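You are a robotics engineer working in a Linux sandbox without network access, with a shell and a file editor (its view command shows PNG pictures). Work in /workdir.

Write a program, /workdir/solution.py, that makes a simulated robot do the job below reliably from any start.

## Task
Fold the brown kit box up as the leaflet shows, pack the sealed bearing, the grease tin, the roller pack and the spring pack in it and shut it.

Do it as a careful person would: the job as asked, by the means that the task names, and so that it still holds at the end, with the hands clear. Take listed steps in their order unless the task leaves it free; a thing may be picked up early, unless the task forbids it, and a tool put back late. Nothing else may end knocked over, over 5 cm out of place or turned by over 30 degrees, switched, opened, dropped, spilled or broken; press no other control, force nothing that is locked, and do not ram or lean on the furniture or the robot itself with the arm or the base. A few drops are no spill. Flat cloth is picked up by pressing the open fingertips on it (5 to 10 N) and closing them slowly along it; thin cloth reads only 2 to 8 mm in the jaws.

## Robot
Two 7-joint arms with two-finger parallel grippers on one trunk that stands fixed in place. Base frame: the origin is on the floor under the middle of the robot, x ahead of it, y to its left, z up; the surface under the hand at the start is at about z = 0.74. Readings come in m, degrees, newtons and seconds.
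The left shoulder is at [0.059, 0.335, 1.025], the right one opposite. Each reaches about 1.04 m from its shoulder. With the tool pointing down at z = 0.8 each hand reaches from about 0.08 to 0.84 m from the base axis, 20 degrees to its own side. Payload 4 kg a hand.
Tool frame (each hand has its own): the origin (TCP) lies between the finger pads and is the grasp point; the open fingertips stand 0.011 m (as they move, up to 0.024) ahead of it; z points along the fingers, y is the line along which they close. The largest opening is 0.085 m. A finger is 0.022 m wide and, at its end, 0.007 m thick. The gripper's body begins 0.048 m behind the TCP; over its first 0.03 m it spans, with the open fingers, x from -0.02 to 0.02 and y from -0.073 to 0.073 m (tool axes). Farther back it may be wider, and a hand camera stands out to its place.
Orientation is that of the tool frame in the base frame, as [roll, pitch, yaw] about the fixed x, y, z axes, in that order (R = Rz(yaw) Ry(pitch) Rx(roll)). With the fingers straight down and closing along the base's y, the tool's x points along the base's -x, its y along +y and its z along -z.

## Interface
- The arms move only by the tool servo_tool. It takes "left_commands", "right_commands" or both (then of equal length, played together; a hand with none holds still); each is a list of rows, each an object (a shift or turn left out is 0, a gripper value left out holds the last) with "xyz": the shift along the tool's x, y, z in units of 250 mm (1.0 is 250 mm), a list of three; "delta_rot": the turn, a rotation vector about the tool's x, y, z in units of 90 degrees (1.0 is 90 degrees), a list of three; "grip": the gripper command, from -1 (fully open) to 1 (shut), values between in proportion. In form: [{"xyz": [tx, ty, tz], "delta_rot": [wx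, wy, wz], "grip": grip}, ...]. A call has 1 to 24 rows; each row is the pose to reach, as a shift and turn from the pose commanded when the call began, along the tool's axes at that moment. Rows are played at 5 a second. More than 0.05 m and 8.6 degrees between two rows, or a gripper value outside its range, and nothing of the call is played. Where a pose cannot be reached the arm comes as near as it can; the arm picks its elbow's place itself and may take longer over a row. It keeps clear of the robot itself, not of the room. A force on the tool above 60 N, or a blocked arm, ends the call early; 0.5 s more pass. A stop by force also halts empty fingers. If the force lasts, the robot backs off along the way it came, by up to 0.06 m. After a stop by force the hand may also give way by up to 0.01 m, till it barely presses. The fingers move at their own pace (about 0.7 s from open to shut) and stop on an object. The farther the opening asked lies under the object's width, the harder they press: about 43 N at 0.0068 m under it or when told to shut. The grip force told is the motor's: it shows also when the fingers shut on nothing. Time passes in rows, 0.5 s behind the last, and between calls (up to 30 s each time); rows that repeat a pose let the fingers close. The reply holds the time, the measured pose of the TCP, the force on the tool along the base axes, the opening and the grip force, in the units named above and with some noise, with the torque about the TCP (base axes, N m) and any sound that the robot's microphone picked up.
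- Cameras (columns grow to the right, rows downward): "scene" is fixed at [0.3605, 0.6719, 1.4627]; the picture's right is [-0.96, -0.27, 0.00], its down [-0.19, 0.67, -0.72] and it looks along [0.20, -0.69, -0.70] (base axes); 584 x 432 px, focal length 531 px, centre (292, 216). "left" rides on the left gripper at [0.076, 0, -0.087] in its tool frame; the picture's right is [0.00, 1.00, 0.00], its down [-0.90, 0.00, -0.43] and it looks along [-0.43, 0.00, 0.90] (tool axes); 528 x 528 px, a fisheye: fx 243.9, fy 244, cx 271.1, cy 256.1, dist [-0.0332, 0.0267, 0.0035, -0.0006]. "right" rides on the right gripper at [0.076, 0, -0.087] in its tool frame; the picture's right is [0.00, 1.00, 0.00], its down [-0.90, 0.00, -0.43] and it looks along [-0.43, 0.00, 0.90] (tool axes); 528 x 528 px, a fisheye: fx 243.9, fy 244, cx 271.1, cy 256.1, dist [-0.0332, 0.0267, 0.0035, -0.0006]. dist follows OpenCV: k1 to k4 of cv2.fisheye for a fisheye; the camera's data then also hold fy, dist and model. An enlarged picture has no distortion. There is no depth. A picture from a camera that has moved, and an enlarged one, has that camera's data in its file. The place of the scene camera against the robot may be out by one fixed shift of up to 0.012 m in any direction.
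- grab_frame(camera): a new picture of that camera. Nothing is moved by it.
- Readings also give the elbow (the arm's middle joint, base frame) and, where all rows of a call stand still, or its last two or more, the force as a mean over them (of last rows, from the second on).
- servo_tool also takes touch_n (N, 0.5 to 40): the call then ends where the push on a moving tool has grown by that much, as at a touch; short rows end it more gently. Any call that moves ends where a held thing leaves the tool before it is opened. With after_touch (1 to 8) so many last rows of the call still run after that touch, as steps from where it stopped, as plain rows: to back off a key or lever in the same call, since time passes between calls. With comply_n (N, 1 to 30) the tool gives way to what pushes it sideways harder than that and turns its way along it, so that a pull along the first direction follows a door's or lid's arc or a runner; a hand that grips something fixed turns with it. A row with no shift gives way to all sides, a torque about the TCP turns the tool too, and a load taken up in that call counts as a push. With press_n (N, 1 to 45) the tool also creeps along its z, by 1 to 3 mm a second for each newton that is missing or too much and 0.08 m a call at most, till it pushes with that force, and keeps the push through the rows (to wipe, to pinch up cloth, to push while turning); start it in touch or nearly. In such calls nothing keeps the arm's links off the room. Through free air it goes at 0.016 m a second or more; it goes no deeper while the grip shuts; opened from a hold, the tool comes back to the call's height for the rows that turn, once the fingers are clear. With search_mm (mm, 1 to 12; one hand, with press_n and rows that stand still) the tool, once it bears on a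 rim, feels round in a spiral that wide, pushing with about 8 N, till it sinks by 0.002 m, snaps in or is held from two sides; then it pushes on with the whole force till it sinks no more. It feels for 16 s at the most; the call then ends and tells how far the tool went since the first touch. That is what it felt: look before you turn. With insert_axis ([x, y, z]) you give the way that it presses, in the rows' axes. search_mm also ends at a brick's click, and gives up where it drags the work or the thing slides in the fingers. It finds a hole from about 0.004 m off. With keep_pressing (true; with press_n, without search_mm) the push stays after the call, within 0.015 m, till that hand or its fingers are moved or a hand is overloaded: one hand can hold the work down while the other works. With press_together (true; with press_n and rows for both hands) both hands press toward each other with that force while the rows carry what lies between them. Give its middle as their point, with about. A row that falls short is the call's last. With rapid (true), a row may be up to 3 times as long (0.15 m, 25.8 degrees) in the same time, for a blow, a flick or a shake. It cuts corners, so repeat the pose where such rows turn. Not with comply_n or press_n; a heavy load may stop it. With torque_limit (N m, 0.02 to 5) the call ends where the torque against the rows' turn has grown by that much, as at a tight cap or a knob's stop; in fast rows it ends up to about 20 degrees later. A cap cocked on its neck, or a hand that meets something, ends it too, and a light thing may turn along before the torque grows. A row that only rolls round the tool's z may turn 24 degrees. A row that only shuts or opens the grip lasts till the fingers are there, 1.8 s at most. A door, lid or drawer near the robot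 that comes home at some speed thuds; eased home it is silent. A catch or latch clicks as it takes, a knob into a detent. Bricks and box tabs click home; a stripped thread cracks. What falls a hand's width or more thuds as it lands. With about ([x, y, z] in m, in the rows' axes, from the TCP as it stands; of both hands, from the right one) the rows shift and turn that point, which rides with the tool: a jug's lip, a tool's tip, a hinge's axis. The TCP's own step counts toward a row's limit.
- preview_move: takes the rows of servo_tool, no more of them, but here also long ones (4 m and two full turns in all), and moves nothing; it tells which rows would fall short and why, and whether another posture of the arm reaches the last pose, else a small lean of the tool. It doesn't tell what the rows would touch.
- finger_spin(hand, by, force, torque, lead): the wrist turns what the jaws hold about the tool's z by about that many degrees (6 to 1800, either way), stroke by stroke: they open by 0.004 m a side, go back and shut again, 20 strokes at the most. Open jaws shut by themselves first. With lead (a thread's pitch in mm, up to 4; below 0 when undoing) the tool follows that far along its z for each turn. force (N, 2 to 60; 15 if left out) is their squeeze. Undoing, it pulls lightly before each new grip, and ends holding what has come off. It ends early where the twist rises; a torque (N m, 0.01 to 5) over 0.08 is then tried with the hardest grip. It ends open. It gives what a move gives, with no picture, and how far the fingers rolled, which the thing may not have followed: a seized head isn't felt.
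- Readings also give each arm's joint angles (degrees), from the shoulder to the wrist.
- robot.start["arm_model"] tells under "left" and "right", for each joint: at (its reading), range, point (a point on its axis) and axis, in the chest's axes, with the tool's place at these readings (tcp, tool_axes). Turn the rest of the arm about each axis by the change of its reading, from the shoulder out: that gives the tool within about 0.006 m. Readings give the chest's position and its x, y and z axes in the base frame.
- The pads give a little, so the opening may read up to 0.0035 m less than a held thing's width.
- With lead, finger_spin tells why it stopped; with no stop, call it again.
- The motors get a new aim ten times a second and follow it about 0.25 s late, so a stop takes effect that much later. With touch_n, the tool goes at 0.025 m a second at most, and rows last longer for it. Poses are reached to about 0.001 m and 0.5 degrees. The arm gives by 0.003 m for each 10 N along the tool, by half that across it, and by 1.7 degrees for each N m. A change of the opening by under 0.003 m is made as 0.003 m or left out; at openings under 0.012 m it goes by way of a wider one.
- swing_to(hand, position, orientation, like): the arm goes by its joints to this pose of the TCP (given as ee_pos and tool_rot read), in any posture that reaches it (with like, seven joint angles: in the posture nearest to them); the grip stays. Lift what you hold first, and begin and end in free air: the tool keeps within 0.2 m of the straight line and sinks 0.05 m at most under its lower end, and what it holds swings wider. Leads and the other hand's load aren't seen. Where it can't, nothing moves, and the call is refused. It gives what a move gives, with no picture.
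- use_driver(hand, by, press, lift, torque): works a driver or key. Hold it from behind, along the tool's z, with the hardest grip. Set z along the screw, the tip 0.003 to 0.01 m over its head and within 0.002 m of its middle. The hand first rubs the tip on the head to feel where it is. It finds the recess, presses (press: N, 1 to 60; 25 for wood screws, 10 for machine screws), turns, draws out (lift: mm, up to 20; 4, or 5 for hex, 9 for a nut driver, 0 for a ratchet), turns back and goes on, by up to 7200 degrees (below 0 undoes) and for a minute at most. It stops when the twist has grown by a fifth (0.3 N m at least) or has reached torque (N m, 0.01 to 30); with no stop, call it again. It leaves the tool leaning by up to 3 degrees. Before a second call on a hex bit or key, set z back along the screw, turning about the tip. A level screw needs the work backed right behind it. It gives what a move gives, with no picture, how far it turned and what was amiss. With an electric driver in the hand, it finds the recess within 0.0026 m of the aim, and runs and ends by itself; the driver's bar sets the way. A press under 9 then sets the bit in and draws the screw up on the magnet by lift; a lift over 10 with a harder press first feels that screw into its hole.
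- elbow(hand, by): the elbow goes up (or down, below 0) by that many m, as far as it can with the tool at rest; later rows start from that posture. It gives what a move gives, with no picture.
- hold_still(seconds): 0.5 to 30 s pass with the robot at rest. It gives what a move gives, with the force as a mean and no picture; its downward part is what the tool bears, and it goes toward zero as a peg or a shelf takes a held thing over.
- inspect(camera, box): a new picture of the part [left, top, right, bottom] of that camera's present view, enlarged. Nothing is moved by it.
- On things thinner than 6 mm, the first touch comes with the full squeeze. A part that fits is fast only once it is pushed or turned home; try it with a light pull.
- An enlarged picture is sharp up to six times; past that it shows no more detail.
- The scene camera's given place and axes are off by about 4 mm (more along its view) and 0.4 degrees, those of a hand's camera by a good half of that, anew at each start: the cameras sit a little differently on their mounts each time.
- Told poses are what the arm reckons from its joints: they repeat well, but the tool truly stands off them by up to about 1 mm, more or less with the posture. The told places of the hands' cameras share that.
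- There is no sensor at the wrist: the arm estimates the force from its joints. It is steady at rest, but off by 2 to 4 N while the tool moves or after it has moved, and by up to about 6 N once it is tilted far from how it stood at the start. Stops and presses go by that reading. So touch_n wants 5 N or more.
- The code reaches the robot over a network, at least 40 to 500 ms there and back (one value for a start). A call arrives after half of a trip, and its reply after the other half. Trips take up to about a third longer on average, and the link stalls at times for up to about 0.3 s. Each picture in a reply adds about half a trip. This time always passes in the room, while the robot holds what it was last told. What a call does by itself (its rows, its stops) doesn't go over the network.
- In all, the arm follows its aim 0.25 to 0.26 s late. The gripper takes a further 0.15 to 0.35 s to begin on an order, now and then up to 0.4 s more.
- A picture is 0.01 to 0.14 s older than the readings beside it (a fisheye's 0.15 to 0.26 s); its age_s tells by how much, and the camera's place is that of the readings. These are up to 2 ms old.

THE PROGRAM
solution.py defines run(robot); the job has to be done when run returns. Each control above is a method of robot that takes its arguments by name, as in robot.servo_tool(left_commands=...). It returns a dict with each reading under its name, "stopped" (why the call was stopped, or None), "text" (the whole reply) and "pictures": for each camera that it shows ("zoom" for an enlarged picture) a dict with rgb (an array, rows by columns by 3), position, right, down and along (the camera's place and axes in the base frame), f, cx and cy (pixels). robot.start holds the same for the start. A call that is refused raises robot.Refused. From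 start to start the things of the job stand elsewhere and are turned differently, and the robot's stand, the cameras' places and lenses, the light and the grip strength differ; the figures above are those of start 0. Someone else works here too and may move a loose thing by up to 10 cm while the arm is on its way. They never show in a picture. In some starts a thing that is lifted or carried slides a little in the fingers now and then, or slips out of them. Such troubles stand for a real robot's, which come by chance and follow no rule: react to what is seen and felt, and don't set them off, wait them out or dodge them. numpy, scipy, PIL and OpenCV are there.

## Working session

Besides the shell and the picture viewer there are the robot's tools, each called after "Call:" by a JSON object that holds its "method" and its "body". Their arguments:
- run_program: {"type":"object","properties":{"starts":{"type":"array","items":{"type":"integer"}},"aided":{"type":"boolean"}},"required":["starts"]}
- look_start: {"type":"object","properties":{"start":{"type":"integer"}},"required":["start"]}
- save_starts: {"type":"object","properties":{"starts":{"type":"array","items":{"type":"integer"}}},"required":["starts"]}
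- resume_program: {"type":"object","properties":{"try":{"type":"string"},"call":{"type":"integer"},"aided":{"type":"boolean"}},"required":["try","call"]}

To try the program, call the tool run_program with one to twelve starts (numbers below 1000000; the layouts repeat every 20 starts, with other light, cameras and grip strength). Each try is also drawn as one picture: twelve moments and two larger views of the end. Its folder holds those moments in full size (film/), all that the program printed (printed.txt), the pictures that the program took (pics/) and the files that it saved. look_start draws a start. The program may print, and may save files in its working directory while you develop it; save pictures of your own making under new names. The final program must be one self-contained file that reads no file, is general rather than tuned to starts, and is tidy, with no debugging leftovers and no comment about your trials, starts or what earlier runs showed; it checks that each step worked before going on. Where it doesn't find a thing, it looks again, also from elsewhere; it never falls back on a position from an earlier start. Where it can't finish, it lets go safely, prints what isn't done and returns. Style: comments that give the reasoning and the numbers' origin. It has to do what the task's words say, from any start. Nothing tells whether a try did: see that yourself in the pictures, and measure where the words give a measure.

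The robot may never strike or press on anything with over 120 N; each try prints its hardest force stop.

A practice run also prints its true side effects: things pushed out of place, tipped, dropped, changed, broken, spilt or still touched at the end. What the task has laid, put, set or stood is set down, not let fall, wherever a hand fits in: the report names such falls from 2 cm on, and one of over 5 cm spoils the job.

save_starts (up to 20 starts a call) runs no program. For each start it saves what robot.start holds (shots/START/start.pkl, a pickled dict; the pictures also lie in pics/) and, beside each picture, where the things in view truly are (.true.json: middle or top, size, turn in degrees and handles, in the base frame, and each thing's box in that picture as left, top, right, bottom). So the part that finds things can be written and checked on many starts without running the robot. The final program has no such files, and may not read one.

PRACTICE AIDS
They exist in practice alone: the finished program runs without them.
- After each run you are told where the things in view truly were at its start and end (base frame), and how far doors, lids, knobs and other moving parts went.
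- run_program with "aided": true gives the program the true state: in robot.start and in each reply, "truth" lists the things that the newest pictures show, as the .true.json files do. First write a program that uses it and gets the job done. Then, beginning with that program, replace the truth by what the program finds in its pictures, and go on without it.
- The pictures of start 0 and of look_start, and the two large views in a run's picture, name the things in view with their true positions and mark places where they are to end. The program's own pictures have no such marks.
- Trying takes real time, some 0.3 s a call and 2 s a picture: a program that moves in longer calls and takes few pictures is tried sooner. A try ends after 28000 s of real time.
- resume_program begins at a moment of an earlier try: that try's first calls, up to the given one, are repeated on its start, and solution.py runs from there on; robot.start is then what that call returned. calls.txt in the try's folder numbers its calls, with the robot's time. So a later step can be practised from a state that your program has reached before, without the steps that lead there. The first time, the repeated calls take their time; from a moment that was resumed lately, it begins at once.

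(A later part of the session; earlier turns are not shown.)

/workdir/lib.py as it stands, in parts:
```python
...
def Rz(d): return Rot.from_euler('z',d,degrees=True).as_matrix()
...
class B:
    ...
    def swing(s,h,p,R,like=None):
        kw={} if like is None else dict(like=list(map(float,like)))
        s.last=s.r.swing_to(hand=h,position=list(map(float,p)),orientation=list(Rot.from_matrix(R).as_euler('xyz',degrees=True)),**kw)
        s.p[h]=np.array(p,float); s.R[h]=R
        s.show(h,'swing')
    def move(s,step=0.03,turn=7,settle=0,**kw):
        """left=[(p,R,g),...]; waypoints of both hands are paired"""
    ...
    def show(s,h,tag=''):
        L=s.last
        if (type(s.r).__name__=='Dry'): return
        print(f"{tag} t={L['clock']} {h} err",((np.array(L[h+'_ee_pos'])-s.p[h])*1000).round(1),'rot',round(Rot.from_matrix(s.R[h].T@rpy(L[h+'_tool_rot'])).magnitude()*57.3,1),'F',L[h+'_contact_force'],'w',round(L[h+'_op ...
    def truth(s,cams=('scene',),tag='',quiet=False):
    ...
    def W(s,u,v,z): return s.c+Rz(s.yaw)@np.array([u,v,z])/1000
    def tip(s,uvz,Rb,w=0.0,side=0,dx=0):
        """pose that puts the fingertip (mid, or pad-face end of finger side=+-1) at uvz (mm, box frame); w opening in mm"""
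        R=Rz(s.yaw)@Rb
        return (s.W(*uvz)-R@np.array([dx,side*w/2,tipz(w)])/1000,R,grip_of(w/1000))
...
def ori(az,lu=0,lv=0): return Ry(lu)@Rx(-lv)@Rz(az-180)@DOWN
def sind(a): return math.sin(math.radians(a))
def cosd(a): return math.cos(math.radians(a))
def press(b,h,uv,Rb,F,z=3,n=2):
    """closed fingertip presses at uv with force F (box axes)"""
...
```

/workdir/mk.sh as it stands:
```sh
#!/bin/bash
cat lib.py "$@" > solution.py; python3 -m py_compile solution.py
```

Call:
{"method": "run_program", "body": {"starts": [10], "aided": true}}

```text
start 10: the program ran to its end; ended at 112 s after 62 calls; force stops 0; side effects: none; picture: runs/011_start10/film.png
truly, at the start (base frame, m): brown kit box middle [0.488, 0.03, 0.741], turned -170.0 degrees; sealed bearing middle [0.623, 0.344, 0.749], turned -6.0 degrees; brown kit box inside top [0.489, 0.029, 0.743], turned -170.0 degrees; grease tin middle [0.513, 0.323, 0.75], turned -162.0 degrees; roller pack middle [0.538, -0.351, 0.751], turned 155.0 degrees; spring pack middle [0.738, -0.27, 0.751], turned -7.0 degrees; brown kit box inner wall middle [0.459, 0.194, 0.741], turned to 0.0 degrees (shut 90.0, open 0.0); brown kit box wall top middle [0.464, 0.167, 0.741], turned to -0.0 degrees (shut 90.0, open 0.0); brown kit box front wall middle [0.469, 0.14, 0.741], turned to -0.0 degrees (shut 90.0, open 0.0); brown kit box left front ear middle [0.573, 0.16, 0.741], turned to -0.0 degrees (shut 90.0, open 0.0); brown kit box right front ear middle [0.364, 0.122, 0.741], turned to -0.0 degrees (shut 90.0, open 0.0); brown kit box right back ear middle [0.404, -0.097, 0.741], turned to 0.0 degrees (shut 90.0, open 0.0); brown kit box right lid wing middle [0.433, -0.204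, 0.741], turned to 0.0 degrees (shut 90.0, open 0.0); brown kit box back wall middle [0.508, -0.079, 0.741], turned to -0.0 degrees (shut 90.0, open 0.0); brown kit box lid middle [0.527, -0.183, 0.741], turned to 0.0 degrees (shut 90.0, open 0.0); brown kit box left side middle [0.593, 0.049, 0.741], turned to 0.0 degrees (shut 90.0, open 0.0)
truly, at the end (base frame, m): brown kit box middle [0.487, 0.02, 0.742], turned -166.0 degrees; sealed bearing middle [0.623, 0.344, 0.749], turned -6.0 degrees; brown kit box inside top [0.487, 0.019, 0.743], turned -166.0 degrees; grease tin middle [0.513, 0.323, 0.75], turned -162.0 degrees; roller pack middle [0.538, -0.351, 0.751], turned 155.0 degrees; spring pack middle [0.738, -0.27, 0.751], turned -7.0 degrees; brown kit box wall top middle [0.452, 0.155, 0.742], turned to -0.0 degrees (shut 90.0, open 0.0); brown kit box inner wall middle [0.445, 0.182, 0.742], turned to -0.0 degrees (shut 90.0, open 0.0); brown kit box front wall middle [0.459, 0.128, 0.742], turned to -0.0 degrees (shut 90.0, open 0.0); brown kit box back wall middle [0.515, -0.087, 0.741], turned to 0.0 degrees (shut 90.0, open 0.0); brown kit box right front ear middle [0.372, 0.107, 0.765], turned to 1.3 degrees (shut 90.0, open 0.0); brown kit box right back ear middle [0.427, -0.109, 0.764], turned to -0.1 degrees (shut 90.0, open 0.0); brown kit box lid middle [0.541, -0.19, 0.741], turned to -0.0 degrees (shut 90.0, open 0.0); brown kit box left front ear middle [0.56, 0.155, 0.749], turned to -0.0 degrees (shut 90.0, open 0.0); brown kit box left back ear middle [0.616, -0.061, 0.749], turned to 0.3 degrees (shut 90.0, open 0.0); brown kit box right lid wing middle [0.449, -0.217, 0.742], turned to 0.1 degrees (shut 90.0, open 0.0)
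truly, parts that move: brown kit box inner wall turns from 90 (shut) to 0 (open) degrees: 0 at the start, 0 to 0 on the way, -0 at the end; brown kit box wall top turns from 90 (shut) to 0 (open) degrees: -0 at the start, -0 to -0 on the way, -0 at the end; brown kit box front wall turns from 90 (shut) to 0 (open) degrees: -0 at the start, -0 to 0.2 on the way, -0 at the end; brown kit box left front ear turns from 90 (shut) to 0 (open) degrees: -0 at the start, -0 to -0 on the way, -0 at the end; brown kit box right front ear turns from 90 (shut) to 0 (open) degrees: -0 at the start, -0.3 to 1.4 on the way, 1.3 at the end; brown kit box right back ear turns from 90 (shut) to 0 (open) degrees: 0 at the start, -0.1 to 0 on the way, -0.1 at the end; brown kit box right lid wing turns from 90 (shut) to 0 (open) degrees: 0 at the start, 0 to 0.1 on the way, 0.1 at the end; brown kit box back wall turns from 90 (shut) to 0 (open) degrees: -0 at the start, -0 to 0.1 on the way, 0 at the end
  T  ([0.488, 0.03], 10.2, 0) 
swing t=14.5 left err [ 0.2  0.5 -0.4] rot 0.4 F [0.2, -0.1, -1.2] w 85.1 q [  28   20    3   95   -1   66 -124]
swing t=22.9 right err [-0.1 -0.7 -0.4] rot 0.4 F [-0.3, 1.8, 0.9] w 85.1 q [ 30  29   9  80  -4  71 -11]
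press t=32.4 right err [ 5.9  2.2 14.5] rot 1.5 F [3.4, -0.4, 24.0] w 0.0
pre t=36.1 left err [-6.9 -1.8  0.3] rot 0.8 F [-8.7, 0.2, 4.3] w 85.6
lift t=39.7 left err [-4.3 -1.3  3.3] rot 1.0 F [-7.1, 0.9, 10.0] w 85.6
  T  ([0.488, 0.03], 10.2, 0) Rs=69
  T  ([0.488, 0.03], 10.2, 0) Rs=32
over t=48.0 left err [-1.  -0.6  2.1] rot 0.2 F [-1.4, 0.5, 2.9] w 0.0
  T  ([0.488, 0.03], 10.2, 0) Rs=134
  T  ([0.488, 0.03], 10.2, 0) Rs=69
press t=62.0 right err [-1.6  2.6 11. ] rot 1.0 F [-2.8, -2.5, 22.5] w 0.0
pre t=64.9 left err [7.6 1.5 2.7] rot 1.1 F [12.6, 0.5, -0.6] w 85.6
lift t=69.3 left err [-0.  -0.3 -0.4] rot 0.2 F [2.4, 0.2, -1.4] w 85.1
  T  ([0.488, 0.031], 10.2, 0) Ls=18 Rs=69
  T  ([0.488, 0.031], 10.2, 0) Ls=18 Rs=69
over t=77.7 left err [-0.3 -0.   0.2] rot 0.3 F [2.0, -0.5, -0.2] w 0.0
  T  ([0.488, 0.031], 10.2, 0) Ls=18 Rs=69
  T  ([0.488, 0.031], 10.2, 0) Ls=18 Rs=69
press t=88.7 right err [ 1.1 -0.1  7.3] rot 0.2 F [-2.0, -1.6, 13.1] w 0.0
  T  ([0.486, 0.02], 14.7, 0) Rs=81
pinch t=97.0 left err [ 0.  -0.1 -0.3] rot 0.2 F [1.0, 1.1, 1.0] w 10.3
  T  ([0.487, 0.02], 14.2, 0) Rs=85
  T  ([0.487, 0.02], 14.2, 0) Rs=69
  T  ([0.487, 0.02], 14.2, 0) Ls=17 Rs=69
pinch t=107.8 left err [-0.1  0.6 -0.3] rot 0.2 F [-1.7, 1.1, 0.1] w 9.7
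  T  ([0.487, 0.02], 14.2, 0) Ls=17 Rs=69
  T  ([0.487, 0.02], 14.2, 0) Ls=17 Rs=69
  T  ([0.487, 0.02], 14.2, 0)
```

```bash
cd /workdir; cat > tray.py <<'E'
def ready(b):
    b.swing('left',b.W(-20,120,240),Rz(b.yaw)@ori(90),[20,25,0,105,0,45,-108])
    b.swing('right',b.W(0,-150,240),Rz(b.yaw)@ori(0),[15,25,0,105,0,45,15])
def side(b,s):
    Rh=ori(0,-s*10,-35)
    Rl=ori(90,s*5)
    b.move(left=[b.tip((s*137,120,120),Rl,85,s)],right=[b.tip((-s*40,-70,110),Rh)],step=0.045)
    b.move(left=[b.tip((s*137,0,60),Rl,85,s)],right=[b.tip((-s*40,0,50),Rh)],step=0.045)
    press(b,'right',(-s*40,0),Rh,(-s*4,0,24))
    b.move(left=[b.tip((s*137,0,6),Rl,85,s)])
    b.move(left=[b.tip((s*137,0,-2),Rl,85,s),b.tip((s*122,0,-3),Rl,85,s)],settle=1,step=0.005); b.show('left','pre')
    arc=[b.tip((s*(81.5+r*cosd(a)),0,-1+r*sind(a)),Rl,85,s) for a,r in ((10,40.5),(20,40.5),(30,40.5),(45,41.5),(58,42.5),(70,43.5))]
    b.move(left=arc,step=0.005); b.show('left','lift')
    b.move(left=[b.tip((s*135,0,43),Rl,85,s),b.tip((s*135,0,60),Rl,85,s)],step=0.02)
    Rp=ori(90,s*5)
    b.move(left=[b.tip((s*140,0,60),Rl,0)],settle=1)
    b.truth(['left'])
    b.move(left=[b.tip((s*137,0,17),Rl,0)])
    arc=[b.tip((s*(81.5+r*cosd(a)+7+1.5*sind(a)),0,1.5+r*sind(a)-1.5*cosd(a)),Rl if a<90 else Rp) for a,r in ((35,40),(55,39),(70,38),(90,37),(110,37),(128,37),(146,37))]
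    b.move(left=arc,step=0.008,settle=1); b.show('left','over'); b.truth(['left'])
    b.move(left=arc[-2:2:-1]+[b.tip((s*115,0,45),Rp),b.tip((s*115,0,90),Rl)],step=0.015); b.truth(['left'])
    b.move(left=[b.tip((s*112,120,120),Rl)],right=[b.tip((-s*40,-70,110),Rh)],step=0.045)
def ear(b,h,s,e):
    """s=+1 far, e=+1 front"""
    R=ori(90*e); w=52; z=26; inner=-s*e
    P=lambda i,o,w=w,z=z: b.tip((s*(81.5-i),e*(83+o),z),R,w,inner)   # pad face of inner finger: i inward of the hinge, o beyond it
    b.move(**{h:[P(-36,33,z=85),P(-36,33)]})
    b.move(**{h:[P(-10,35),P(8,31),P(20,18),P(23,0),P(19,-16)]},step=0.01); b.truth([h])
    b.move(**{h:[P(17,-19,38),P(13,-20,24),P(7.5,-20,9)]},step=0.004,settle=2); b.show(h,'pinch'); b.truth([h])
    b.move(**{h:[P(20,-14,48),P(23,8,52),P(23,14,52,85)]},step=0.015); b.truth([h])
def ears(b,e):
    h,o=('left','right') if e>0 else ('right','left')
    Rh=ori(0,0,-e*20)
    b.move(**{h:[b.tip((-80,e*140,130),ori(90*e),52)],o:[b.tip((0,-e*100,130),Rh)]},step=0.045)
    b.move(**{o:[b.tip((0,-e*50,80),Rh)]})
    press(b,o,(0,-e*50),Rh,(0,0,20),n=1)
    for s in (-1,1): ear(b,h,s,e)
    b.move(**{h:[b.tip((0,e*140,130),ori(90*e),52)],o:[b.tip((0,-e*60,90),Rh)]},step=0.045)
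    b.move(**{o:[b.tip((0,-e*110,130),Rh)]},step=0.045)
def front(b):
    Rh=ori(0,0,-25); Rl=ori(0,0,5)   # tool y=-v: outer finger is side -1
    b.move(left=[b.tip((0,196,110),Rl,85,-1)],right=[b.tip((0,-40,90),Rh)],step=0.045)
    press(b,'right',(0,-40),Rh,(0,3,22))
    b.move(left=[b.tip((0,196,6),Rl,85,-1)])
    b.move(left=[b.tip((0,196,-2),Rl,85,-1),b.tip((0,182,-3),Rl,85,-1)],settle=1,step=0.005); b.show('left','pre')
    for a,r in ((10,95),(20,95),(30,95),(45,94),(60,94),(75,94)):
        b.move(left=[b.tip((0,86.5+r*cosd(a),-1+r*sind(a)),Rl,85,-1)],step=0.007); b.show('left',f'a{a}'); b.truth(['left'])
    b.move(left=[b.tip((0,200,92),Rl,85,-1)]); b.truth(['left'])
E
cat > e1.py <<'E'
def run(robot):
    b=B(robot); b.truth()
    ready(b)
    side(b,-1); side(b,1)
    ears(b,1); ears(b,-1)
    b.truth(['left','right'])
    front(b)
E
./mk.sh tray.py e1.py; python3 dry.py 10 2>&1 | sort | uniq | cut -c1-250
```

```text
10 t 148 calls 104 
```

Call:
{"method": "run_program", "body": {"starts": [10], "aided": true}}

```text
start 10: the program ran to its end; ended at 167 s after 104 calls; force stops 0; side effects: kit box is still touched; picture: runs/012_start10/film.png
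truly, at the start (base frame, m): brown kit box middle [0.488, 0.03, 0.741], turned -170.0 degrees; sealed bearing middle [0.623, 0.344, 0.749], turned -6.0 degrees; brown kit box inside top [0.489, 0.029, 0.743], turned -170.0 degrees; grease tin middle [0.513, 0.323, 0.75], turned -162.0 degrees; roller pack middle [0.538, -0.351, 0.751], turned 155.0 degrees; spring pack middle [0.738, -0.27, 0.751], turned -7.0 degrees; brown kit box inner wall middle [0.459, 0.194, 0.741], turned to 0.0 degrees (shut 90.0, open 0.0); brown kit box wall top middle [0.464, 0.167, 0.741], turned to -0.0 degrees (shut 90.0, open 0.0); brown kit box front wall middle [0.469, 0.14, 0.741], turned to -0.0 degrees (shut 90.0, open 0.0); brown kit box left front ear middle [0.573, 0.16, 0.741], turned to -0.0 degrees (shut 90.0, open 0.0); brown kit box right front ear middle [0.364, 0.122, 0.741], turned to -0.0 degrees (shut 90.0, open 0.0); brown kit box right back ear middle [0.404, -0.097, 0.741], turned to 0.0 degrees (shut 90.0, open 0.0); brown kit box right lid wing middle [0.433, -0.204, 0.741], turned to 0.0 degrees (shut 90.0, open 0.0); brown kit box back wall middle [0.508, -0.079, 0.741], turned to -0.0 degrees (shut 90.0, open 0.0); brown kit box lid middle [0.527, -0.183, 0.741], turned to 0.0 degrees (shut 90.0, open 0.0); brown kit box left side middle [0.593, 0.049, 0.741], turned to 0.0 degrees (shut 90.0, open 0.0)
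truly, at the end (base frame, m): brown kit box middle [0.489, 0.03, 0.741], turned -170.0 degrees; sealed bearing middle [0.623, 0.344, 0.749], turned -6.0 degrees; brown kit box inside top [0.489, 0.028, 0.743], turned -170.0 degrees; grease tin middle [0.513, 0.323, 0.75], turned -162.0 degrees; roller pack middle [0.538, -0.351, 0.751], turned 155.0 degrees; brown kit box back wall middle [0.509, -0.08, 0.741], turned to 0.1 degrees (shut 90.0, open 0.0); brown kit box right back ear middle [0.441, -0.063, 0.774], turned to 91.5 degrees (shut 90.0, open 0.0); brown kit box left back ear middle [0.567, -0.04, 0.774], turned to 91.6 degrees (shut 90.0, open 0.0); brown kit box right side middle [0.4, 0.014, 0.765], turned to 69.8 degrees (shut 90.0, open 0.0); brown kit box inner wall middle [0.459, 0.194, 0.743], turned to -1.6 degrees (shut 90.0, open 0.0); brown kit box left side middle [0.578, 0.046, 0.765], turned to 69.2 degrees (shut 90.0, open 0.0); brown kit box wall top middle [0.464, 0.167, 0.742], turned to 4.0 degrees (shut 90.0, open 0.0); brown kit box front wall middle [0.469, 0.139, 0.741], turned to -0.0 degrees (shut 90.0, open 0.0); brown kit box left front ear middle [0.536, 0.122, 0.775], turned to 91.1 degrees (shut 90.0, open 0.0); brown kit box right front ear middle [0.413, 0.1, 0.775], turned to 91.3 degrees (shut 90.0, open 0.0); brown kit box lid middle [0.528, -0.184, 0.742], turned to -0.1 degrees (shut 90.0, open 0.0)
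truly, parts that move: brown kit box inner wall turns from 90 (shut) to 0 (open) degrees: 0 at the start, -1.6 to 13.4 on the way, -1.6 at the end; brown kit box wall top turns from 90 (shut) to 0 (open) degrees: -0 at the start, -0 to 14.5 on the way, 4 at the end; brown kit box front wall turns from 90 (shut) to 0 (open) degrees: -0 at the start, -0 to 13.9 on the way, -0 at the end; brown kit box left front ear turns from 90 (shut) to 0 (open) degrees: -0 at the start, -1.5 to 168.7 on the way, 91.1 at the end; brown kit box right front ear turns from 90 (shut) to 0 (open) degrees: -0 at the start, -2.5 to 169.4 on the way, 91.3 at the end; brown kit box right back ear turns from 90 (shut) to 0 (open) degrees: 0 at the start, -2.5 to 169.7 on the way, 91.5 at the end; brown kit box right lid wing turns from 90 (shut) to 0 (open) degrees: 0 at the start, 0 to 0 on the way, 0 at the end; brown kit box back wall turns from 90 (shut) to 0 (open) degrees: -0 at the start, -0 to 0.1 on the way, 0.1 at the end
.031], 10.2, 0) Ls=29 Rs=70
over t=77.2 left err [ 2.  -0.3  4.2] rot 0.4 F [3.0, 1.6, 5.5] w 0.0
  T  ([0.488, 0.031], 10.2, 0) Ls=135 Rs=70
  T  ([0.488, 0.031], 10.2, 0) Ls=70 Rs=70
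press t=89.4 right err [ 1.3  1.2 10.4] rot 0.4 F [-1.4, -2.6, 17.6] w 0.0
  T  ([0.488, 0.031], 10.2, 0) Ls=70 Rf=137 Rs=68
pinch t=96.8 left err [-0.4  0.3 -0.1] rot 0.2 F [0.0, 2.5, 0.9] w 8.8
  T  ([0.488, 0.031], 10.2, 0) Ls=70 Rf=169 Rs=89
  T  ([0.488, 0.031], 10.2, 0) Ls=70 Rf=91 Rs=70
  T  ([0.489, 0.031], 10.2, 0) Lf=137 Ls=71 Rf=91 Rs=70
pinch t=106.8 left err [-0.5  0.6 -0.5] rot 0.1 F [2.4, 2.2, 0.3] w 9.2
  T  ([0.489, 0.031], 10.2, 0) Lf=169 Ls=89 Rf=91 Rs=70
  T  ([0.489, 0.031], 10.2, 0) Lf=91 Ls=70 Rf=91 Rs=70
press t=121.0 left err [ 1.  -1.3  8.9] rot 0.4 F [-1.0, 1.8, 18.5] w 0.0
  T  ([0.489, 0.031], 10.2, 0) Lf=91 Ls=70 Rb=138 Rf=91 Rs=70
pinch t=127.7 right err [-0.3 -0.2  0.2] rot 0.1 F [-3.9, 1.3, 0.4] w 8.8
  T  ([0.489, 0.031], 10.2, 0) Lf=91 Ls=70 Rb=170 Rf=91 Rs=89
  T  ([0.489, 0.031], 10.2, 0) Lf=91 Ls=70 Rb=92 Rf=91 Rs=70
  T  ([0.489, 0.031], 10.2, 0) Lb=137 Lf=91 Ls=71 Rb=92 Rf=91 Rs=70
pinch t=137.7 right err [ 0.5 -0.   0.4] rot 0.4 F [5.5, 1.5, 0.4] w 7.3
  T  ([0.489, 0.031], 10.2, 0) Lb=172 Lf=91 Ls=90 Rb=92 Rf=91 Rs=70
  T  ([0.489, 0.031], 10.2, 0) Lb=92 Lf=91 Ls=69 Rb=92 Rf=91 Rs=70
  T  ([0.489, 0.031], 10.2, 0) Lb=92 Lf=91 Rb=92 Rf=91
press t=152.3 right err [ 1.7  5.  12.1] rot 1.1 F [-0.7, 3.4, 20.5] w 0.0
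pre t=155.8 left err [-0.8  6.4  2.1] rot 1.1 F [-0.9, 9.3, 8.4] w 85.6
a10 t=157.0 left err [-0.9  6.2 -1.2] rot 0.7 F [1.3, 9.9, 0.7] w 85.6
  T  ([0.489, 0.03], 10.2, 0) F=3 I=5 Lb=92 Lf=91 Ls=69 Rb=92 Rf=91 Rs=70 T=6
a20 t=158.5 left err [-0.9  6.  -0.5] rot 0.7 F [1.0, 9.3, -0.4] w 85.6
  T  ([0.489, 0.03], 10.2, 0) F=8 I=10 Lb=92 Lf=91 Ls=69 Rb=92 Rf=91 Rs=70 T=11
a30 t=159.9 left err [-0.8  5.3 -0.6] rot 0.6 F [-0.1, 7.7, -0.1] w 85.6
  T  ([0.489, 0.03], 10.2, 0) F=14 I=13 Lb=92 Lf=91 Ls=69 Rb=92 Rf=91 Rs=70 T=14
a45 t=161.6 left err [-0.2  0.4 -0.5] rot 0.1 F [0.6, 1.6, -0.1] w 85.1
  T  ([0.489, 0.03], 10.2, 0) I=-2 Lb=92 Lf=91 Ls=69 Rb=92 Rf=91 Rs=70 T=4
a60 t=163.2 left err [-0.3  0.4 -0.3] rot 0.1 F [2.2, 0.3, -3.0] w 85.1
  T  ([0.489, 0.03], 10.2, 0) I=-2 Lb=92 Lf=91 Ls=69 Rb=92 Rf=91 Rs=70 T=4
a75 t=164.9 left err [-0.3 -0.2  0.5] rot 0.0 F [0.4, 0.1, 0.8] w 85.1
  T  ([0.489, 0.03], 10.2, 0) I=-2 Lb=92 Lf=91 Ls=69 Rb=92 Rf=91 Rs=70 T=4
  T  ([0.489, 0.03], 10.2, 0) I=-2 Lb=92 Lf=91 Ls=69 Rb=92 Rf=91 Rs=70 T=4
```

```bash
cd /workdir
grep -n "" runs/012_start10/calls.txt | sed -n '82,90p'; head -12 runs/012_start10/printed.txt | cut -c1-110 | tail -9
python3 - <<'E'
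s=open('/workdir/tray.py').read()
s=s[:s.index('def front(b)')]+'''def front(b):
    Rh=ori(0,0,-25); Rl=ori(0,0,5)   # tool y=-v: outer finger is side -1
    b.move(left=[b.tip((0,196,110),Rl,85,-1)],right=[b.tip((0,-40,90),Rh)],step=0.045)
    press(b,'right',(0,-40),Rh,(0,3,22))
    b.move(left=[b.tip((0,196,6),Rl,85,-1)])
    b.move(left=[b.tip((0,196,-2),Rl,85,-1),b.tip((0,182,-3),Rl,85,-1)],settle=1,step=0.005); b.show('left','pre')
    A=lambda a,r: b.tip((0,86.5+r*cosd(a),-1+r*sind(a)),Rl,85,-1)
    b.move(left=[A(10,95),A(20,94),A(30,93),A(40,92)],step=0.008); b.show('left','lift'); b.truth(['left'])
    b.move(left=[A(30,94),A(20,97),A(14,104),A(12,115)],step=0.008); b.truth(['left'])
    R=ori(0)
    C=lambda a,r: b.tip((0,86.5+7+r*cosd(a),1.5+r*sind(a)),R,0)
    b.move(left=[b.tip((0,200,50),Rl,85,-1),b.tip((0,205,50),R,0)],settle=2)
    b.move(left=[C(0,112),C(0,97)],step=0.015)
    b.move(left=[C(10,95),C(20,93),C(35,90),C(50,88),C(70,86),C(88,85)],step=0.012); b.show('left','up'); b.truth(['left'])
    P=lambda v,z,w=52: b.tip((0,v,z),R,w,1)
    b.move(left=[P(97,85)],settle=2); b.truth(['left'])
    for v,z in ((82,85),(68,78),(57,66),(50,52),(51,40),(56,29)):
        b.move(left=[P(v,z)],step=0.008); b.show('left',f'{v},{z}'); b.truth(['left'])
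    b.move(left=[P(60,25,30),P(68,22,20),P(78,22,10)],step=0.004,settle=2); b.show('left','pinch'); b.truth(['left'])
    b.move(left=[P(80,22,4)],step=0.004,settle=2); b.show('left','pinch'); b.truth(['left'])
    b.move(left=[P(68,22,30)],settle=3); b.truth(['left'])
    b.move(left=[P(68,100,30)]); b.truth(['left'])
'''
open('/workdir/tray.py','w').write(s)
E
cat > e1.py <<'E'
def run(robot):
    b=B(robot); b.truth(['left'])
    front(b)
    b.truth(['scene'])
E
./mk.sh tray.py e1.py
```

```text
82:82 142.7 s grab_frame
83:83 142.9 s grab_frame
84:84 146.4 s servo_tool
85:85 148.1 s servo_tool
86:86 149.7 s servo_tool
87:87 151.1 s servo_tool
88:88 152.3 s servo_tool
89:89 153.9 s servo_tool
90:90 155.8 s servo_tool
press t=32.5 right err [ 6.4  2.7 14.1] rot 1.6 F [4.4, -0.5, 22.1] w 0.0
pre t=35.5 left err [-7.1 -0.9  2. ] rot 1.1 F [-10.1, -0.8, 7.9] w 85.6
lift t=38.8 left err [-5.9 -0.9  2.8] rot 1.2 F [-8.7, 0.2, 9.4] w 85.6
  T  ([0.488, 0.03], 10.2, 0) Rs=28
over t=47.6 left err [-1.8 -0.6  3. ] rot 0.1 F [-1.9, 0.8, 3.9] w 0.0
  T  ([0.488, 0.03], 10.2, 0) Rb=-2 Rf=-2 Rs=136
  T  ([0.488, 0.03], 10.2, 0) Rs=70
press t=62.0 right err [-1.2  2.9 10.6] rot 0.8 F [-3.4, -1.8, 22.8] w 0.0
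pre t=65.8 left err [7.6 2.  2.3] rot 0.9 F [12.6, 1.1, 0.9] w 85.6
```

```bash
cd /workdir && ls && cat lib.py
```

```text
__pycache__
dry.py
e1.py
hm.py
lib.py
mk.sh
mont.py
pics
rect.py
runs
shots
solution.py
start0
tab.py
tab2.py
top.py
tray.py
true_poses.json
import numpy as np, cv2, math, time
from scipy.spatial.transform import Rotation as Rot
np.set_printoptions(precision=4,suppress=True,linewidth=160)
def rpy(r): return Rot.from_euler('xyz', r, degrees=True).as_matrix()
DOWN=np.array([[-1.,0,0],[0,1,0],[0,0,-1]])
def Rz(d): return Rot.from_euler('z',d,degrees=True).as_matrix()
def Ry(d): return Rot.from_euler('y',d,degrees=True).as_matrix()
def Rx(d): return Rot.from_euler('x',d,degrees=True).as_matrix()
HANDS=('left','right')
def grip_of(w): return float(np.clip(1-2*w/0.085,-1,1))
class B:
    def __init__(s,robot):
        s.r=robot; s.last=robot.start; s.p={}; s.R={}; s.g={}
        for h in HANDS:
            s.sync(h); s.g[h]=grip_of(s.last[h+'_opening'])
        s.T={}
    def sync(s,h):
        s.p[h]=np.array(s.last[h+'_ee_pos']); s.R[h]=rpy(s.last[h+'_tool_rot'])
    def swing(s,h,p,R,like=None):
        kw={} if like is None else dict(like=list(map(float,like)))
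        s.last=s.r.swing_to(hand=h,position=list(map(float,p)),orientation=list(Rot.from_matrix(R).as_euler('xyz',degrees=True)),**kw)
        s.p[h]=np.array(p,float); s.R[h]=R
        s.show(h,'swing')
    def move(s,step=0.03,turn=7,settle=0,**kw):
        """left=[(p,R,g),...]; waypoints of both hands are paired"""
        W={h:kw.pop(h) for h in HANDS if h in kw}
        n=max(len(w) for w in W.values())
        seq={h:[] for h in W}; cur={h:(s.p[h],s.R[h],s.g[h]) for h in W}
        for i in range(n):
            tgt={}
            for h in W:
                w=W[h][min(i,len(W[h])-1)]
                tgt[h]=(np.array(w[0],float),w[1],cur[h][2] if len(w)<3 or w[2] is None else w[2])
            k=1
            for h in W:
                k=max(k,int(np.ceil(max(np.linalg.norm(tgt[h][0]-cur[h][0])/step,Rot.from_matrix(cur[h][1].T@tgt[h][1]).magnitude()*57.3/turn)-1e-6)))
            for h in W:
                w=Rot.from_matrix(cur[h][1].T@tgt[h][1]).as_rotvec()
                for j in range(1,k+1):
                    f=j/k
                    seq[h].append((cur[h][0]+(tgt[h][0]-cur[h][0])*f,cur[h][1]@Rot.from_rotvec(w*f).as_matrix(),cur[h][2]+(tgt[h][2]-cur[h][2])*f))
                cur[h]=tgt[h]
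        for h in W: seq[h]+=[seq[h][-1]]*settle
        N=len(next(iter(seq.values()))); i=0
        G=min(gap(*[seq[h][k] if h in W else (s.p[h],s.R[h],s.g[h]) for h in HANDS]) for k in range(N))
        if G<0.012:
            import traceback; print('  GAP %.0f'%(G*1000),[f'{f.name}:{f.lineno}' for f in traceback.extract_stack()[-3:-1]])
            if G<-0.004 and not (type(s.r).__name__=='Dry'): raise RuntimeError('gap')
        while i<N:
            j=i; rows={h:[] for h in W}
            while j<N and j-i<24 and all(Rot.from_matrix(s.R[h].T@seq[h][j][1]).magnitude()<2.8 for h in W):
                for h in W:
                    p,R,g=seq[h][j]
                    row=dict(xyz=list(s.R[h].T@(p-s.p[h])/0.25),delta_rot=list(Rot.from_matrix(s.R[h].T@R).as_rotvec(degrees=True)/90))
                    if abs(g-s.g[h])>1e-9: row['grip']=float(np.clip(g,-1,1))
                    rows[h].append(row)
                j+=1
            s.last=s.r.servo_tool(**{h+'_commands':rows[h] for h in W},**kw)
            for h in W: s.p[h],s.R[h],s.g[h]=seq[h][j-1]
            if s.last['stopped']:
                print('STOP',s.last['stopped'])
                for h in W: s.sync(h)
                if 'touch_n' not in kw: raise RuntimeError('stopped')
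                return False
            extra=[l for l in s.last['text'].split('\n') if l and not l.startswith(('stops so','left_','right_','chest','clock','left joints','right joints','truth'))]
            if extra: print('   TXT',extra)
            i=j
        return True
    def show(s,h,tag=''):
        L=s.last
        if (type(s.r).__name__=='Dry'): return
        print(f"{tag} t={L['clock']} {h} err",((np.array(L[h+'_ee_pos'])-s.p[h])*1000).round(1),'rot',round(Rot.from_matrix(s.R[h].T@rpy(L[h+'_tool_rot'])).magnitude()*57.3,1),'F',L[h+'_contact_force'],'w',round(L[h+'_opening']*1000,1),*(['q',np.round(L[h+'_joint angles']).astype(int)] if tag in('swing','q') else []))
    def truth(s,cams=('scene',),tag='',quiet=False):
        T={}
        for c in cams:
            r=s.r.grab_frame(camera=c) if isinstance(c,str) else s.r.inspect(camera=c[0],box=c[1])
            for t in r['truth'] if isinstance(r['truth'],list) else r['truth']['things']: T[t['name'].replace('brown kit box ','')]=t
        s.T.update(T); s.keep(T)
        if not quiet and not (type(s.r).__name__=='Dry'):
            b=T.get('brown kit box')
            print('  T',tag,(b['centre'][:2],round(s.yaw,1),b['tilt']) if b else None,' '.join(f"{SHORT.get(n,n)}={t['now']:.0f}" for n,t in sorted(T.items()) if 'now' in t and abs(t['now'])>1.5))
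        return T
    def keep(s,T):
        if 'brown kit box' in T:
            b=T['brown kit box']; s.c=np.array([b['centre'][0],b['centre'][1],0.74]); s.yaw=(b['yaw']%360)-180
            for n in ('front wall','back wall'):
                if n in T:
                    a=np.array(T[n]['axis'])*(1 if n[0]=='f' else -1); s.yaw=(s.yaw+math.degrees(math.atan2(a[1],a[0])))/2; break
    def W(s,u,v,z): return s.c+Rz(s.yaw)@np.array([u,v,z])/1000
    def tip(s,uvz,Rb,w=0.0,side=0,dx=0):
        """pose that puts the fingertip (mid, or pad-face end of finger side=+-1) at uvz (mm, box frame); w opening in mm"""
        R=Rz(s.yaw)@Rb
        return (s.W(*uvz)-R@np.array([dx,side*w/2,tipz(w)])/1000,R,grip_of(w/1000))
def tipz(w):
    return 11+ (math.sqrt(57.15**2-(w/2-5.3)**2)-math.sqrt(57.15**2-(42.5-5.3)**2))*0.95
SHORT={'left side':'Ls','right side':'Rs','left front ear':'Lf','right front ear':'Rf','left back ear':'Lb','right back ear':'Rb','front wall':'F','wall top':'T','inner wall':'I','back wall':'B','lid':'lid','lid flap':'flap','left lid wing':'Lw','right lid wing':'Rw'}
def hold(b,h,uvz,Rb,F,w=0.0,side=0,n=3):
    """press the fingertip down at uvz until the force on the tool is F (box axes)"""
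    u,v,z=uvz
    b.move(**{h:[b.tip((u,v,z+10),Rb,w,side)]},settle=0)
    b.move(**{h:[b.tip((u,v,z-3),Rb,w,side)]},settle=2,step=0.005)
    Fw=Rz(b.yaw)@np.array(F,float)
    for i in range(n):
        e=np.array(b.last[h+'_contact_force'])-Fw
        b.move(**{h:[(b.p[h]+e/2500,b.R[h])]},settle=2,step=0.005)
    b.show(h,'hold')
def ori(az,lu=0,lv=0): return Ry(lu)@Rx(-lv)@Rz(az-180)@DOWN
def sind(a): return math.sin(math.radians(a))
def cosd(a): return math.cos(math.radians(a))
def press(b,h,uv,Rb,F,z=3,n=2):
    """closed fingertip presses at uv with force F (box axes)"""
    u,v=uv
    lift=7*abs(Rb[2,1])+11*abs(Rb[2,0])
    b.move(**{h:[b.tip((u,v,z+lift+6),Rb)]},settle=2)
    tare=np.array(b.last[h+'_contact_force'])
    b.move(**{h:[b.tip((u,v,z+lift-F[2]/4),Rb)]},settle=2,step=0.005)
    Fw=Rz(b.yaw)@np.array(F,float)
    for i in range(n):
        e=np.array(b.last[h+'_contact_force'])-tare-Fw
        b.move(**{h:[(b.p[h]+e/1800,b.R[h])]},settle=2,step=0.005)
    b.show(h,'press')
def rise(b,h,z):
    p=b.p[h].copy(); p[2]=0.74+z/1000
    return (p,b.R[h])
def hand_spheres(w):
    t=tipz(w); S=[]
    for s in (1,-1):
        y=w/2
        S+=[(x,s*(y+3.5),t-z,7) for x in(-5,5) for z in (5,16,28)]
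        S+=[(0,s*(y+11),t-42,15),(0,s*(y*.75+24),t-62,16),(0,s*(y*.35+42),-65,17),(0,s*(46+y*.35),-80,15)]
    S+=[(0,0,-80,34),(0,0,-105,39),(0,0,-135,40)]+[(0,0,z,42) for z in (-165,-195,-225,-255,-285)]+[(0,0,-309,52)]
    S+=[(82,0,-100,27),(55,0,-122,18),(-42,0,-112,26)]+[(56,y,-157,25) for y in (-26,0,26)]
    return np.array(S,float)/1000
def world_spheres(p,R,g):
    S=hand_spheres((1-g)*42.5); return S[:,:3]@R.T+p,S[:,3]
def gap(a,c):
    A,ra=world_spheres(*a);C,rc=world_spheres(*c)
    return (np.linalg.norm(A[:,None]-C[None],axis=2)-ra[:,None]-rc[None]).min()
```

```bash
cd /workdir && cat tray.py && cat e1.py && cat mont.py && cat top.py && ls runs
```

```text
def ready(b):
    b.swing('left',b.W(-20,120,240),Rz(b.yaw)@ori(90),[20,25,0,105,0,45,-108])
    b.swing('right',b.W(0,-150,240),Rz(b.yaw)@ori(0),[15,25,0,105,0,45,15])
def side(b,s):
    Rh=ori(0,-s*10,-35)
    Rl=ori(90,s*5)
    b.move(left=[b.tip((s*137,120,120),Rl,85,s)],right=[b.tip((-s*40,-70,110),Rh)],step=0.045)
    b.move(left=[b.tip((s*137,0,60),Rl,85,s)],right=[b.tip((-s*40,0,50),Rh)],step=0.045)
    press(b,'right',(-s*40,0),Rh,(-s*4,0,24))
    b.move(left=[b.tip((s*137,0,6),Rl,85,s)])
    b.move(left=[b.tip((s*137,0,-2),Rl,85,s),b.tip((s*122,0,-3),Rl,85,s)],settle=1,step=0.005); b.show('left','pre')
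    arc=[b.tip((s*(81.5+r*cosd(a)),0,-1+r*sind(a)),Rl,85,s) for a,r in ((10,40.5),(20,40.5),(30,40.5),(45,41.5),(58,42.5),(70,43.5))]
    b.move(left=arc,step=0.005); b.show('left','lift')
    b.move(left=[b.tip((s*135,0,43),Rl,85,s),b.tip((s*135,0,60),Rl,85,s)],step=0.02)
    Rp=ori(90,s*5)
    b.move(left=[b.tip((s*140,0,60),Rl,0)],settle=1)
    b.truth(['left'])
    b.move(left=[b.tip((s*137,0,17),Rl,0)])
    arc=[b.tip((s*(81.5+r*cosd(a)+7+1.5*sind(a)),0,1.5+r*sind(a)-1.5*cosd(a)),Rl if a<90 else Rp) for a,r in ((35,40),(55,39),(70,38),(90,37),(110,37),(128,37),(146,37))]
    b.move(left=arc,step=0.008,settle=1); b.show('left','over'); b.truth(['left'])
    b.move(left=arc[-2:2:-1]+[b.tip((s*115,0,45),Rp),b.tip((s*115,0,90),Rl)],step=0.015); b.truth(['left'])
    b.move(left=[b.tip((s*112,120,120),Rl)],right=[b.tip((-s*40,-70,110),Rh)],step=0.045)
def ear(b,h,s,e):
    """s=+1 far, e=+1 front"""
    R=ori(90*e); w=52; z=26; inner=-s*e
    P=lambda i,o,w=w,z=z: b.tip((s*(81.5-i),e*(83+o),z),R,w,inner)   # pad face of inner finger: i inward of the hinge, o beyond it
    b.move(**{h:[P(-36,33,z=85),P(-36,33)]})
    b.move(**{h:[P(-10,35),P(8,31),P(20,18),P(23,0),P(19,-16)]},step=0.01); b.truth([h])
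    b.move(**{h:[P(17,-19,38),P(13,-20,24),P(7.5,-20,9)]},step=0.004,settle=2); b.show(h,'pinch'); b.truth([h])
    b.move(**{h:[P(20,-14,48),P(23,8,52),P(23,14,52,85)]},step=0.015); b.truth([h])
def ears(b,e):
    h,o=('left','right') if e>0 else ('right','left')
    Rh=ori(0,0,-e*20)
    b.move(**{h:[b.tip((-80,e*140,130),ori(90*e),52)],o:[b.tip((0,-e*100,130),Rh)]},step=0.045)
    b.move(**{o:[b.tip((0,-e*50,80),Rh)]})
    press(b,o,(0,-e*50),Rh,(0,0,20),n=1)
    for s in (-1,1): ear(b,h,s,e)
    b.move(**{h:[b.tip((0,e*140,130),ori(90*e),52)],o:[b.tip((0,-e*60,90),Rh)]},step=0.045)
    b.move(**{o:[b.tip((0,-e*110,130),Rh)]},step=0.045)
def front(b):
    Rh=ori(0,0,-25); Rl=ori(0,0,5)   # tool y=-v: outer finger is side -1
    b.move(left=[b.tip((0,196,110),Rl,85,-1)],right=[b.tip((0,-40,90),Rh)],step=0.045)
    press(b,'right',(0,-40),Rh,(0,3,22))
    b.move(left=[b.tip((0,196,6),Rl,85,-1)])
    b.move(left=[b.tip((0,196,-2),Rl,85,-1),b.tip((0,182,-3),Rl,85,-1)],settle=1,step=0.005); b.show('left','pre')
    A=lambda a,r: b.tip((0,86.5+r*cosd(a),-1+r*sind(a)),Rl,85,-1)
    b.move(left=[A(10,95),A(20,94),A(30,93),A(40,92)],step=0.008); b.show('left','lift'); b.truth(['left'])
    b.move(left=[A(30,94),A(20,97),A(14,104),A(12,115)],step=0.008); b.truth(['left'])
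    R=ori(0)
    C=lambda a,r: b.tip((0,86.5+7+r*cosd(a),1.5+r*sind(a)),R,0)
    b.move(left=[b.tip((0,200,50),Rl,85,-1),b.tip((0,205,50),R,0)],settle=2)
    b.move(left=[C(0,112),C(0,97)],step=0.015)
    b.move(left=[C(10,95),C(20,93),C(35,90),C(50,88),C(70,86),C(88,85)],step=0.012); b.show('left','up'); b.truth(['left'])
    P=lambda v,z,w=52: b.tip((0,v,z),R,w,1)
    b.move(left=[P(97,85)],settle=2); b.truth(['left'])
    for v,z in ((82,85),(68,78),(57,66),(50,52),(51,40),(56,29)):
        b.move(left=[P(v,z)],step=0.008); b.show('left',f'{v},{z}'); b.truth(['left'])
    b.move(left=[P(60,25,30),P(68,22,20),P(78,22,10)],step=0.004,settle=2); b.show('left','pinch'); b.truth(['left'])
    b.move(left=[P(80,22,4)],step=0.004,settle=2); b.show('left','pinch'); b.truth(['left'])
    b.move(left=[P(68,22,30)],settle=3); b.truth(['left'])
    b.move(left=[P(68,100,30)]); b.truth(['left'])
def run(robot):
    b=B(robot); b.truth(['left'])
    front(b)
    b.truth(['scene'])
import cv2,numpy as np,sys,glob
# mont.py run cols size [crop l,t,r,b] names...
run=glob.glob(f'runs/{int(sys.argv[1]):03d}_*')[0]; cols=int(sys.argv[2]); size=int(sys.argv[3]); a=sys.argv[4:]
crop=None
if ',' in a[0]: crop=list(map(int,a[0].split(','))); a=a[1:]
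fs=[]
for n in a: fs+=sorted(glob.glob(f'{run}/pics/{n}.png')+glob.glob(f'{run}/{n}.png'))
ims=[]
for f in fs:
    i=cv2.imread(f)
    if crop: i=i[crop[1]:crop[3],crop[0]:crop[2]]
    i=cv2.resize(i,(size,int(size*i.shape[0]/i.shape[1])),interpolation=cv2.INTER_AREA if size<i.shape[1] else cv2.INTER_CUBIC)
    cv2.putText(i,f.split('/')[-1][:-4],(3,14),0,.45,(0,0,255),1); ims.append(i)
H=max(i.shape[0] for i in ims)
ims=[cv2.copyMakeBorder(i,0,H-i.shape[0],0,0,0) for i in ims]
while len(ims)%cols: ims.append(ims[0]*0)
cv2.imwrite('pics/a.png',np.vstack([np.hstack(ims[k:k+cols]) for k in range(0,len(ims),cols)]))
import cv2,json,numpy as np,pickle
TP=json.load(open('true_poses.json'))
def proj(c,X):
    d=X-np.array(c['position']); x=d@np.array(c['right']);y=d@np.array(c['down']);z=d@np.array(c['along'])
    if c.get('model')=='fisheye':
        r=np.hypot(x,y);t=np.arctan2(r,z);k=c['dist'];td=t*(1+k[0]*t**2+k[1]*t**4+k[2]*t**6+k[3]*t**8)
        return c['cx']+c['f']*td*x/r,c['cy']+c['fy']*td*y/r
    return c['cx']+c['f']*x/z,c['cy']+c['f']*y/z
002_start4
003_start4
004_start4
005_start4
006_start4
007_start4
008_start4
009_start4
010_start10
011_start10
012_start10
```

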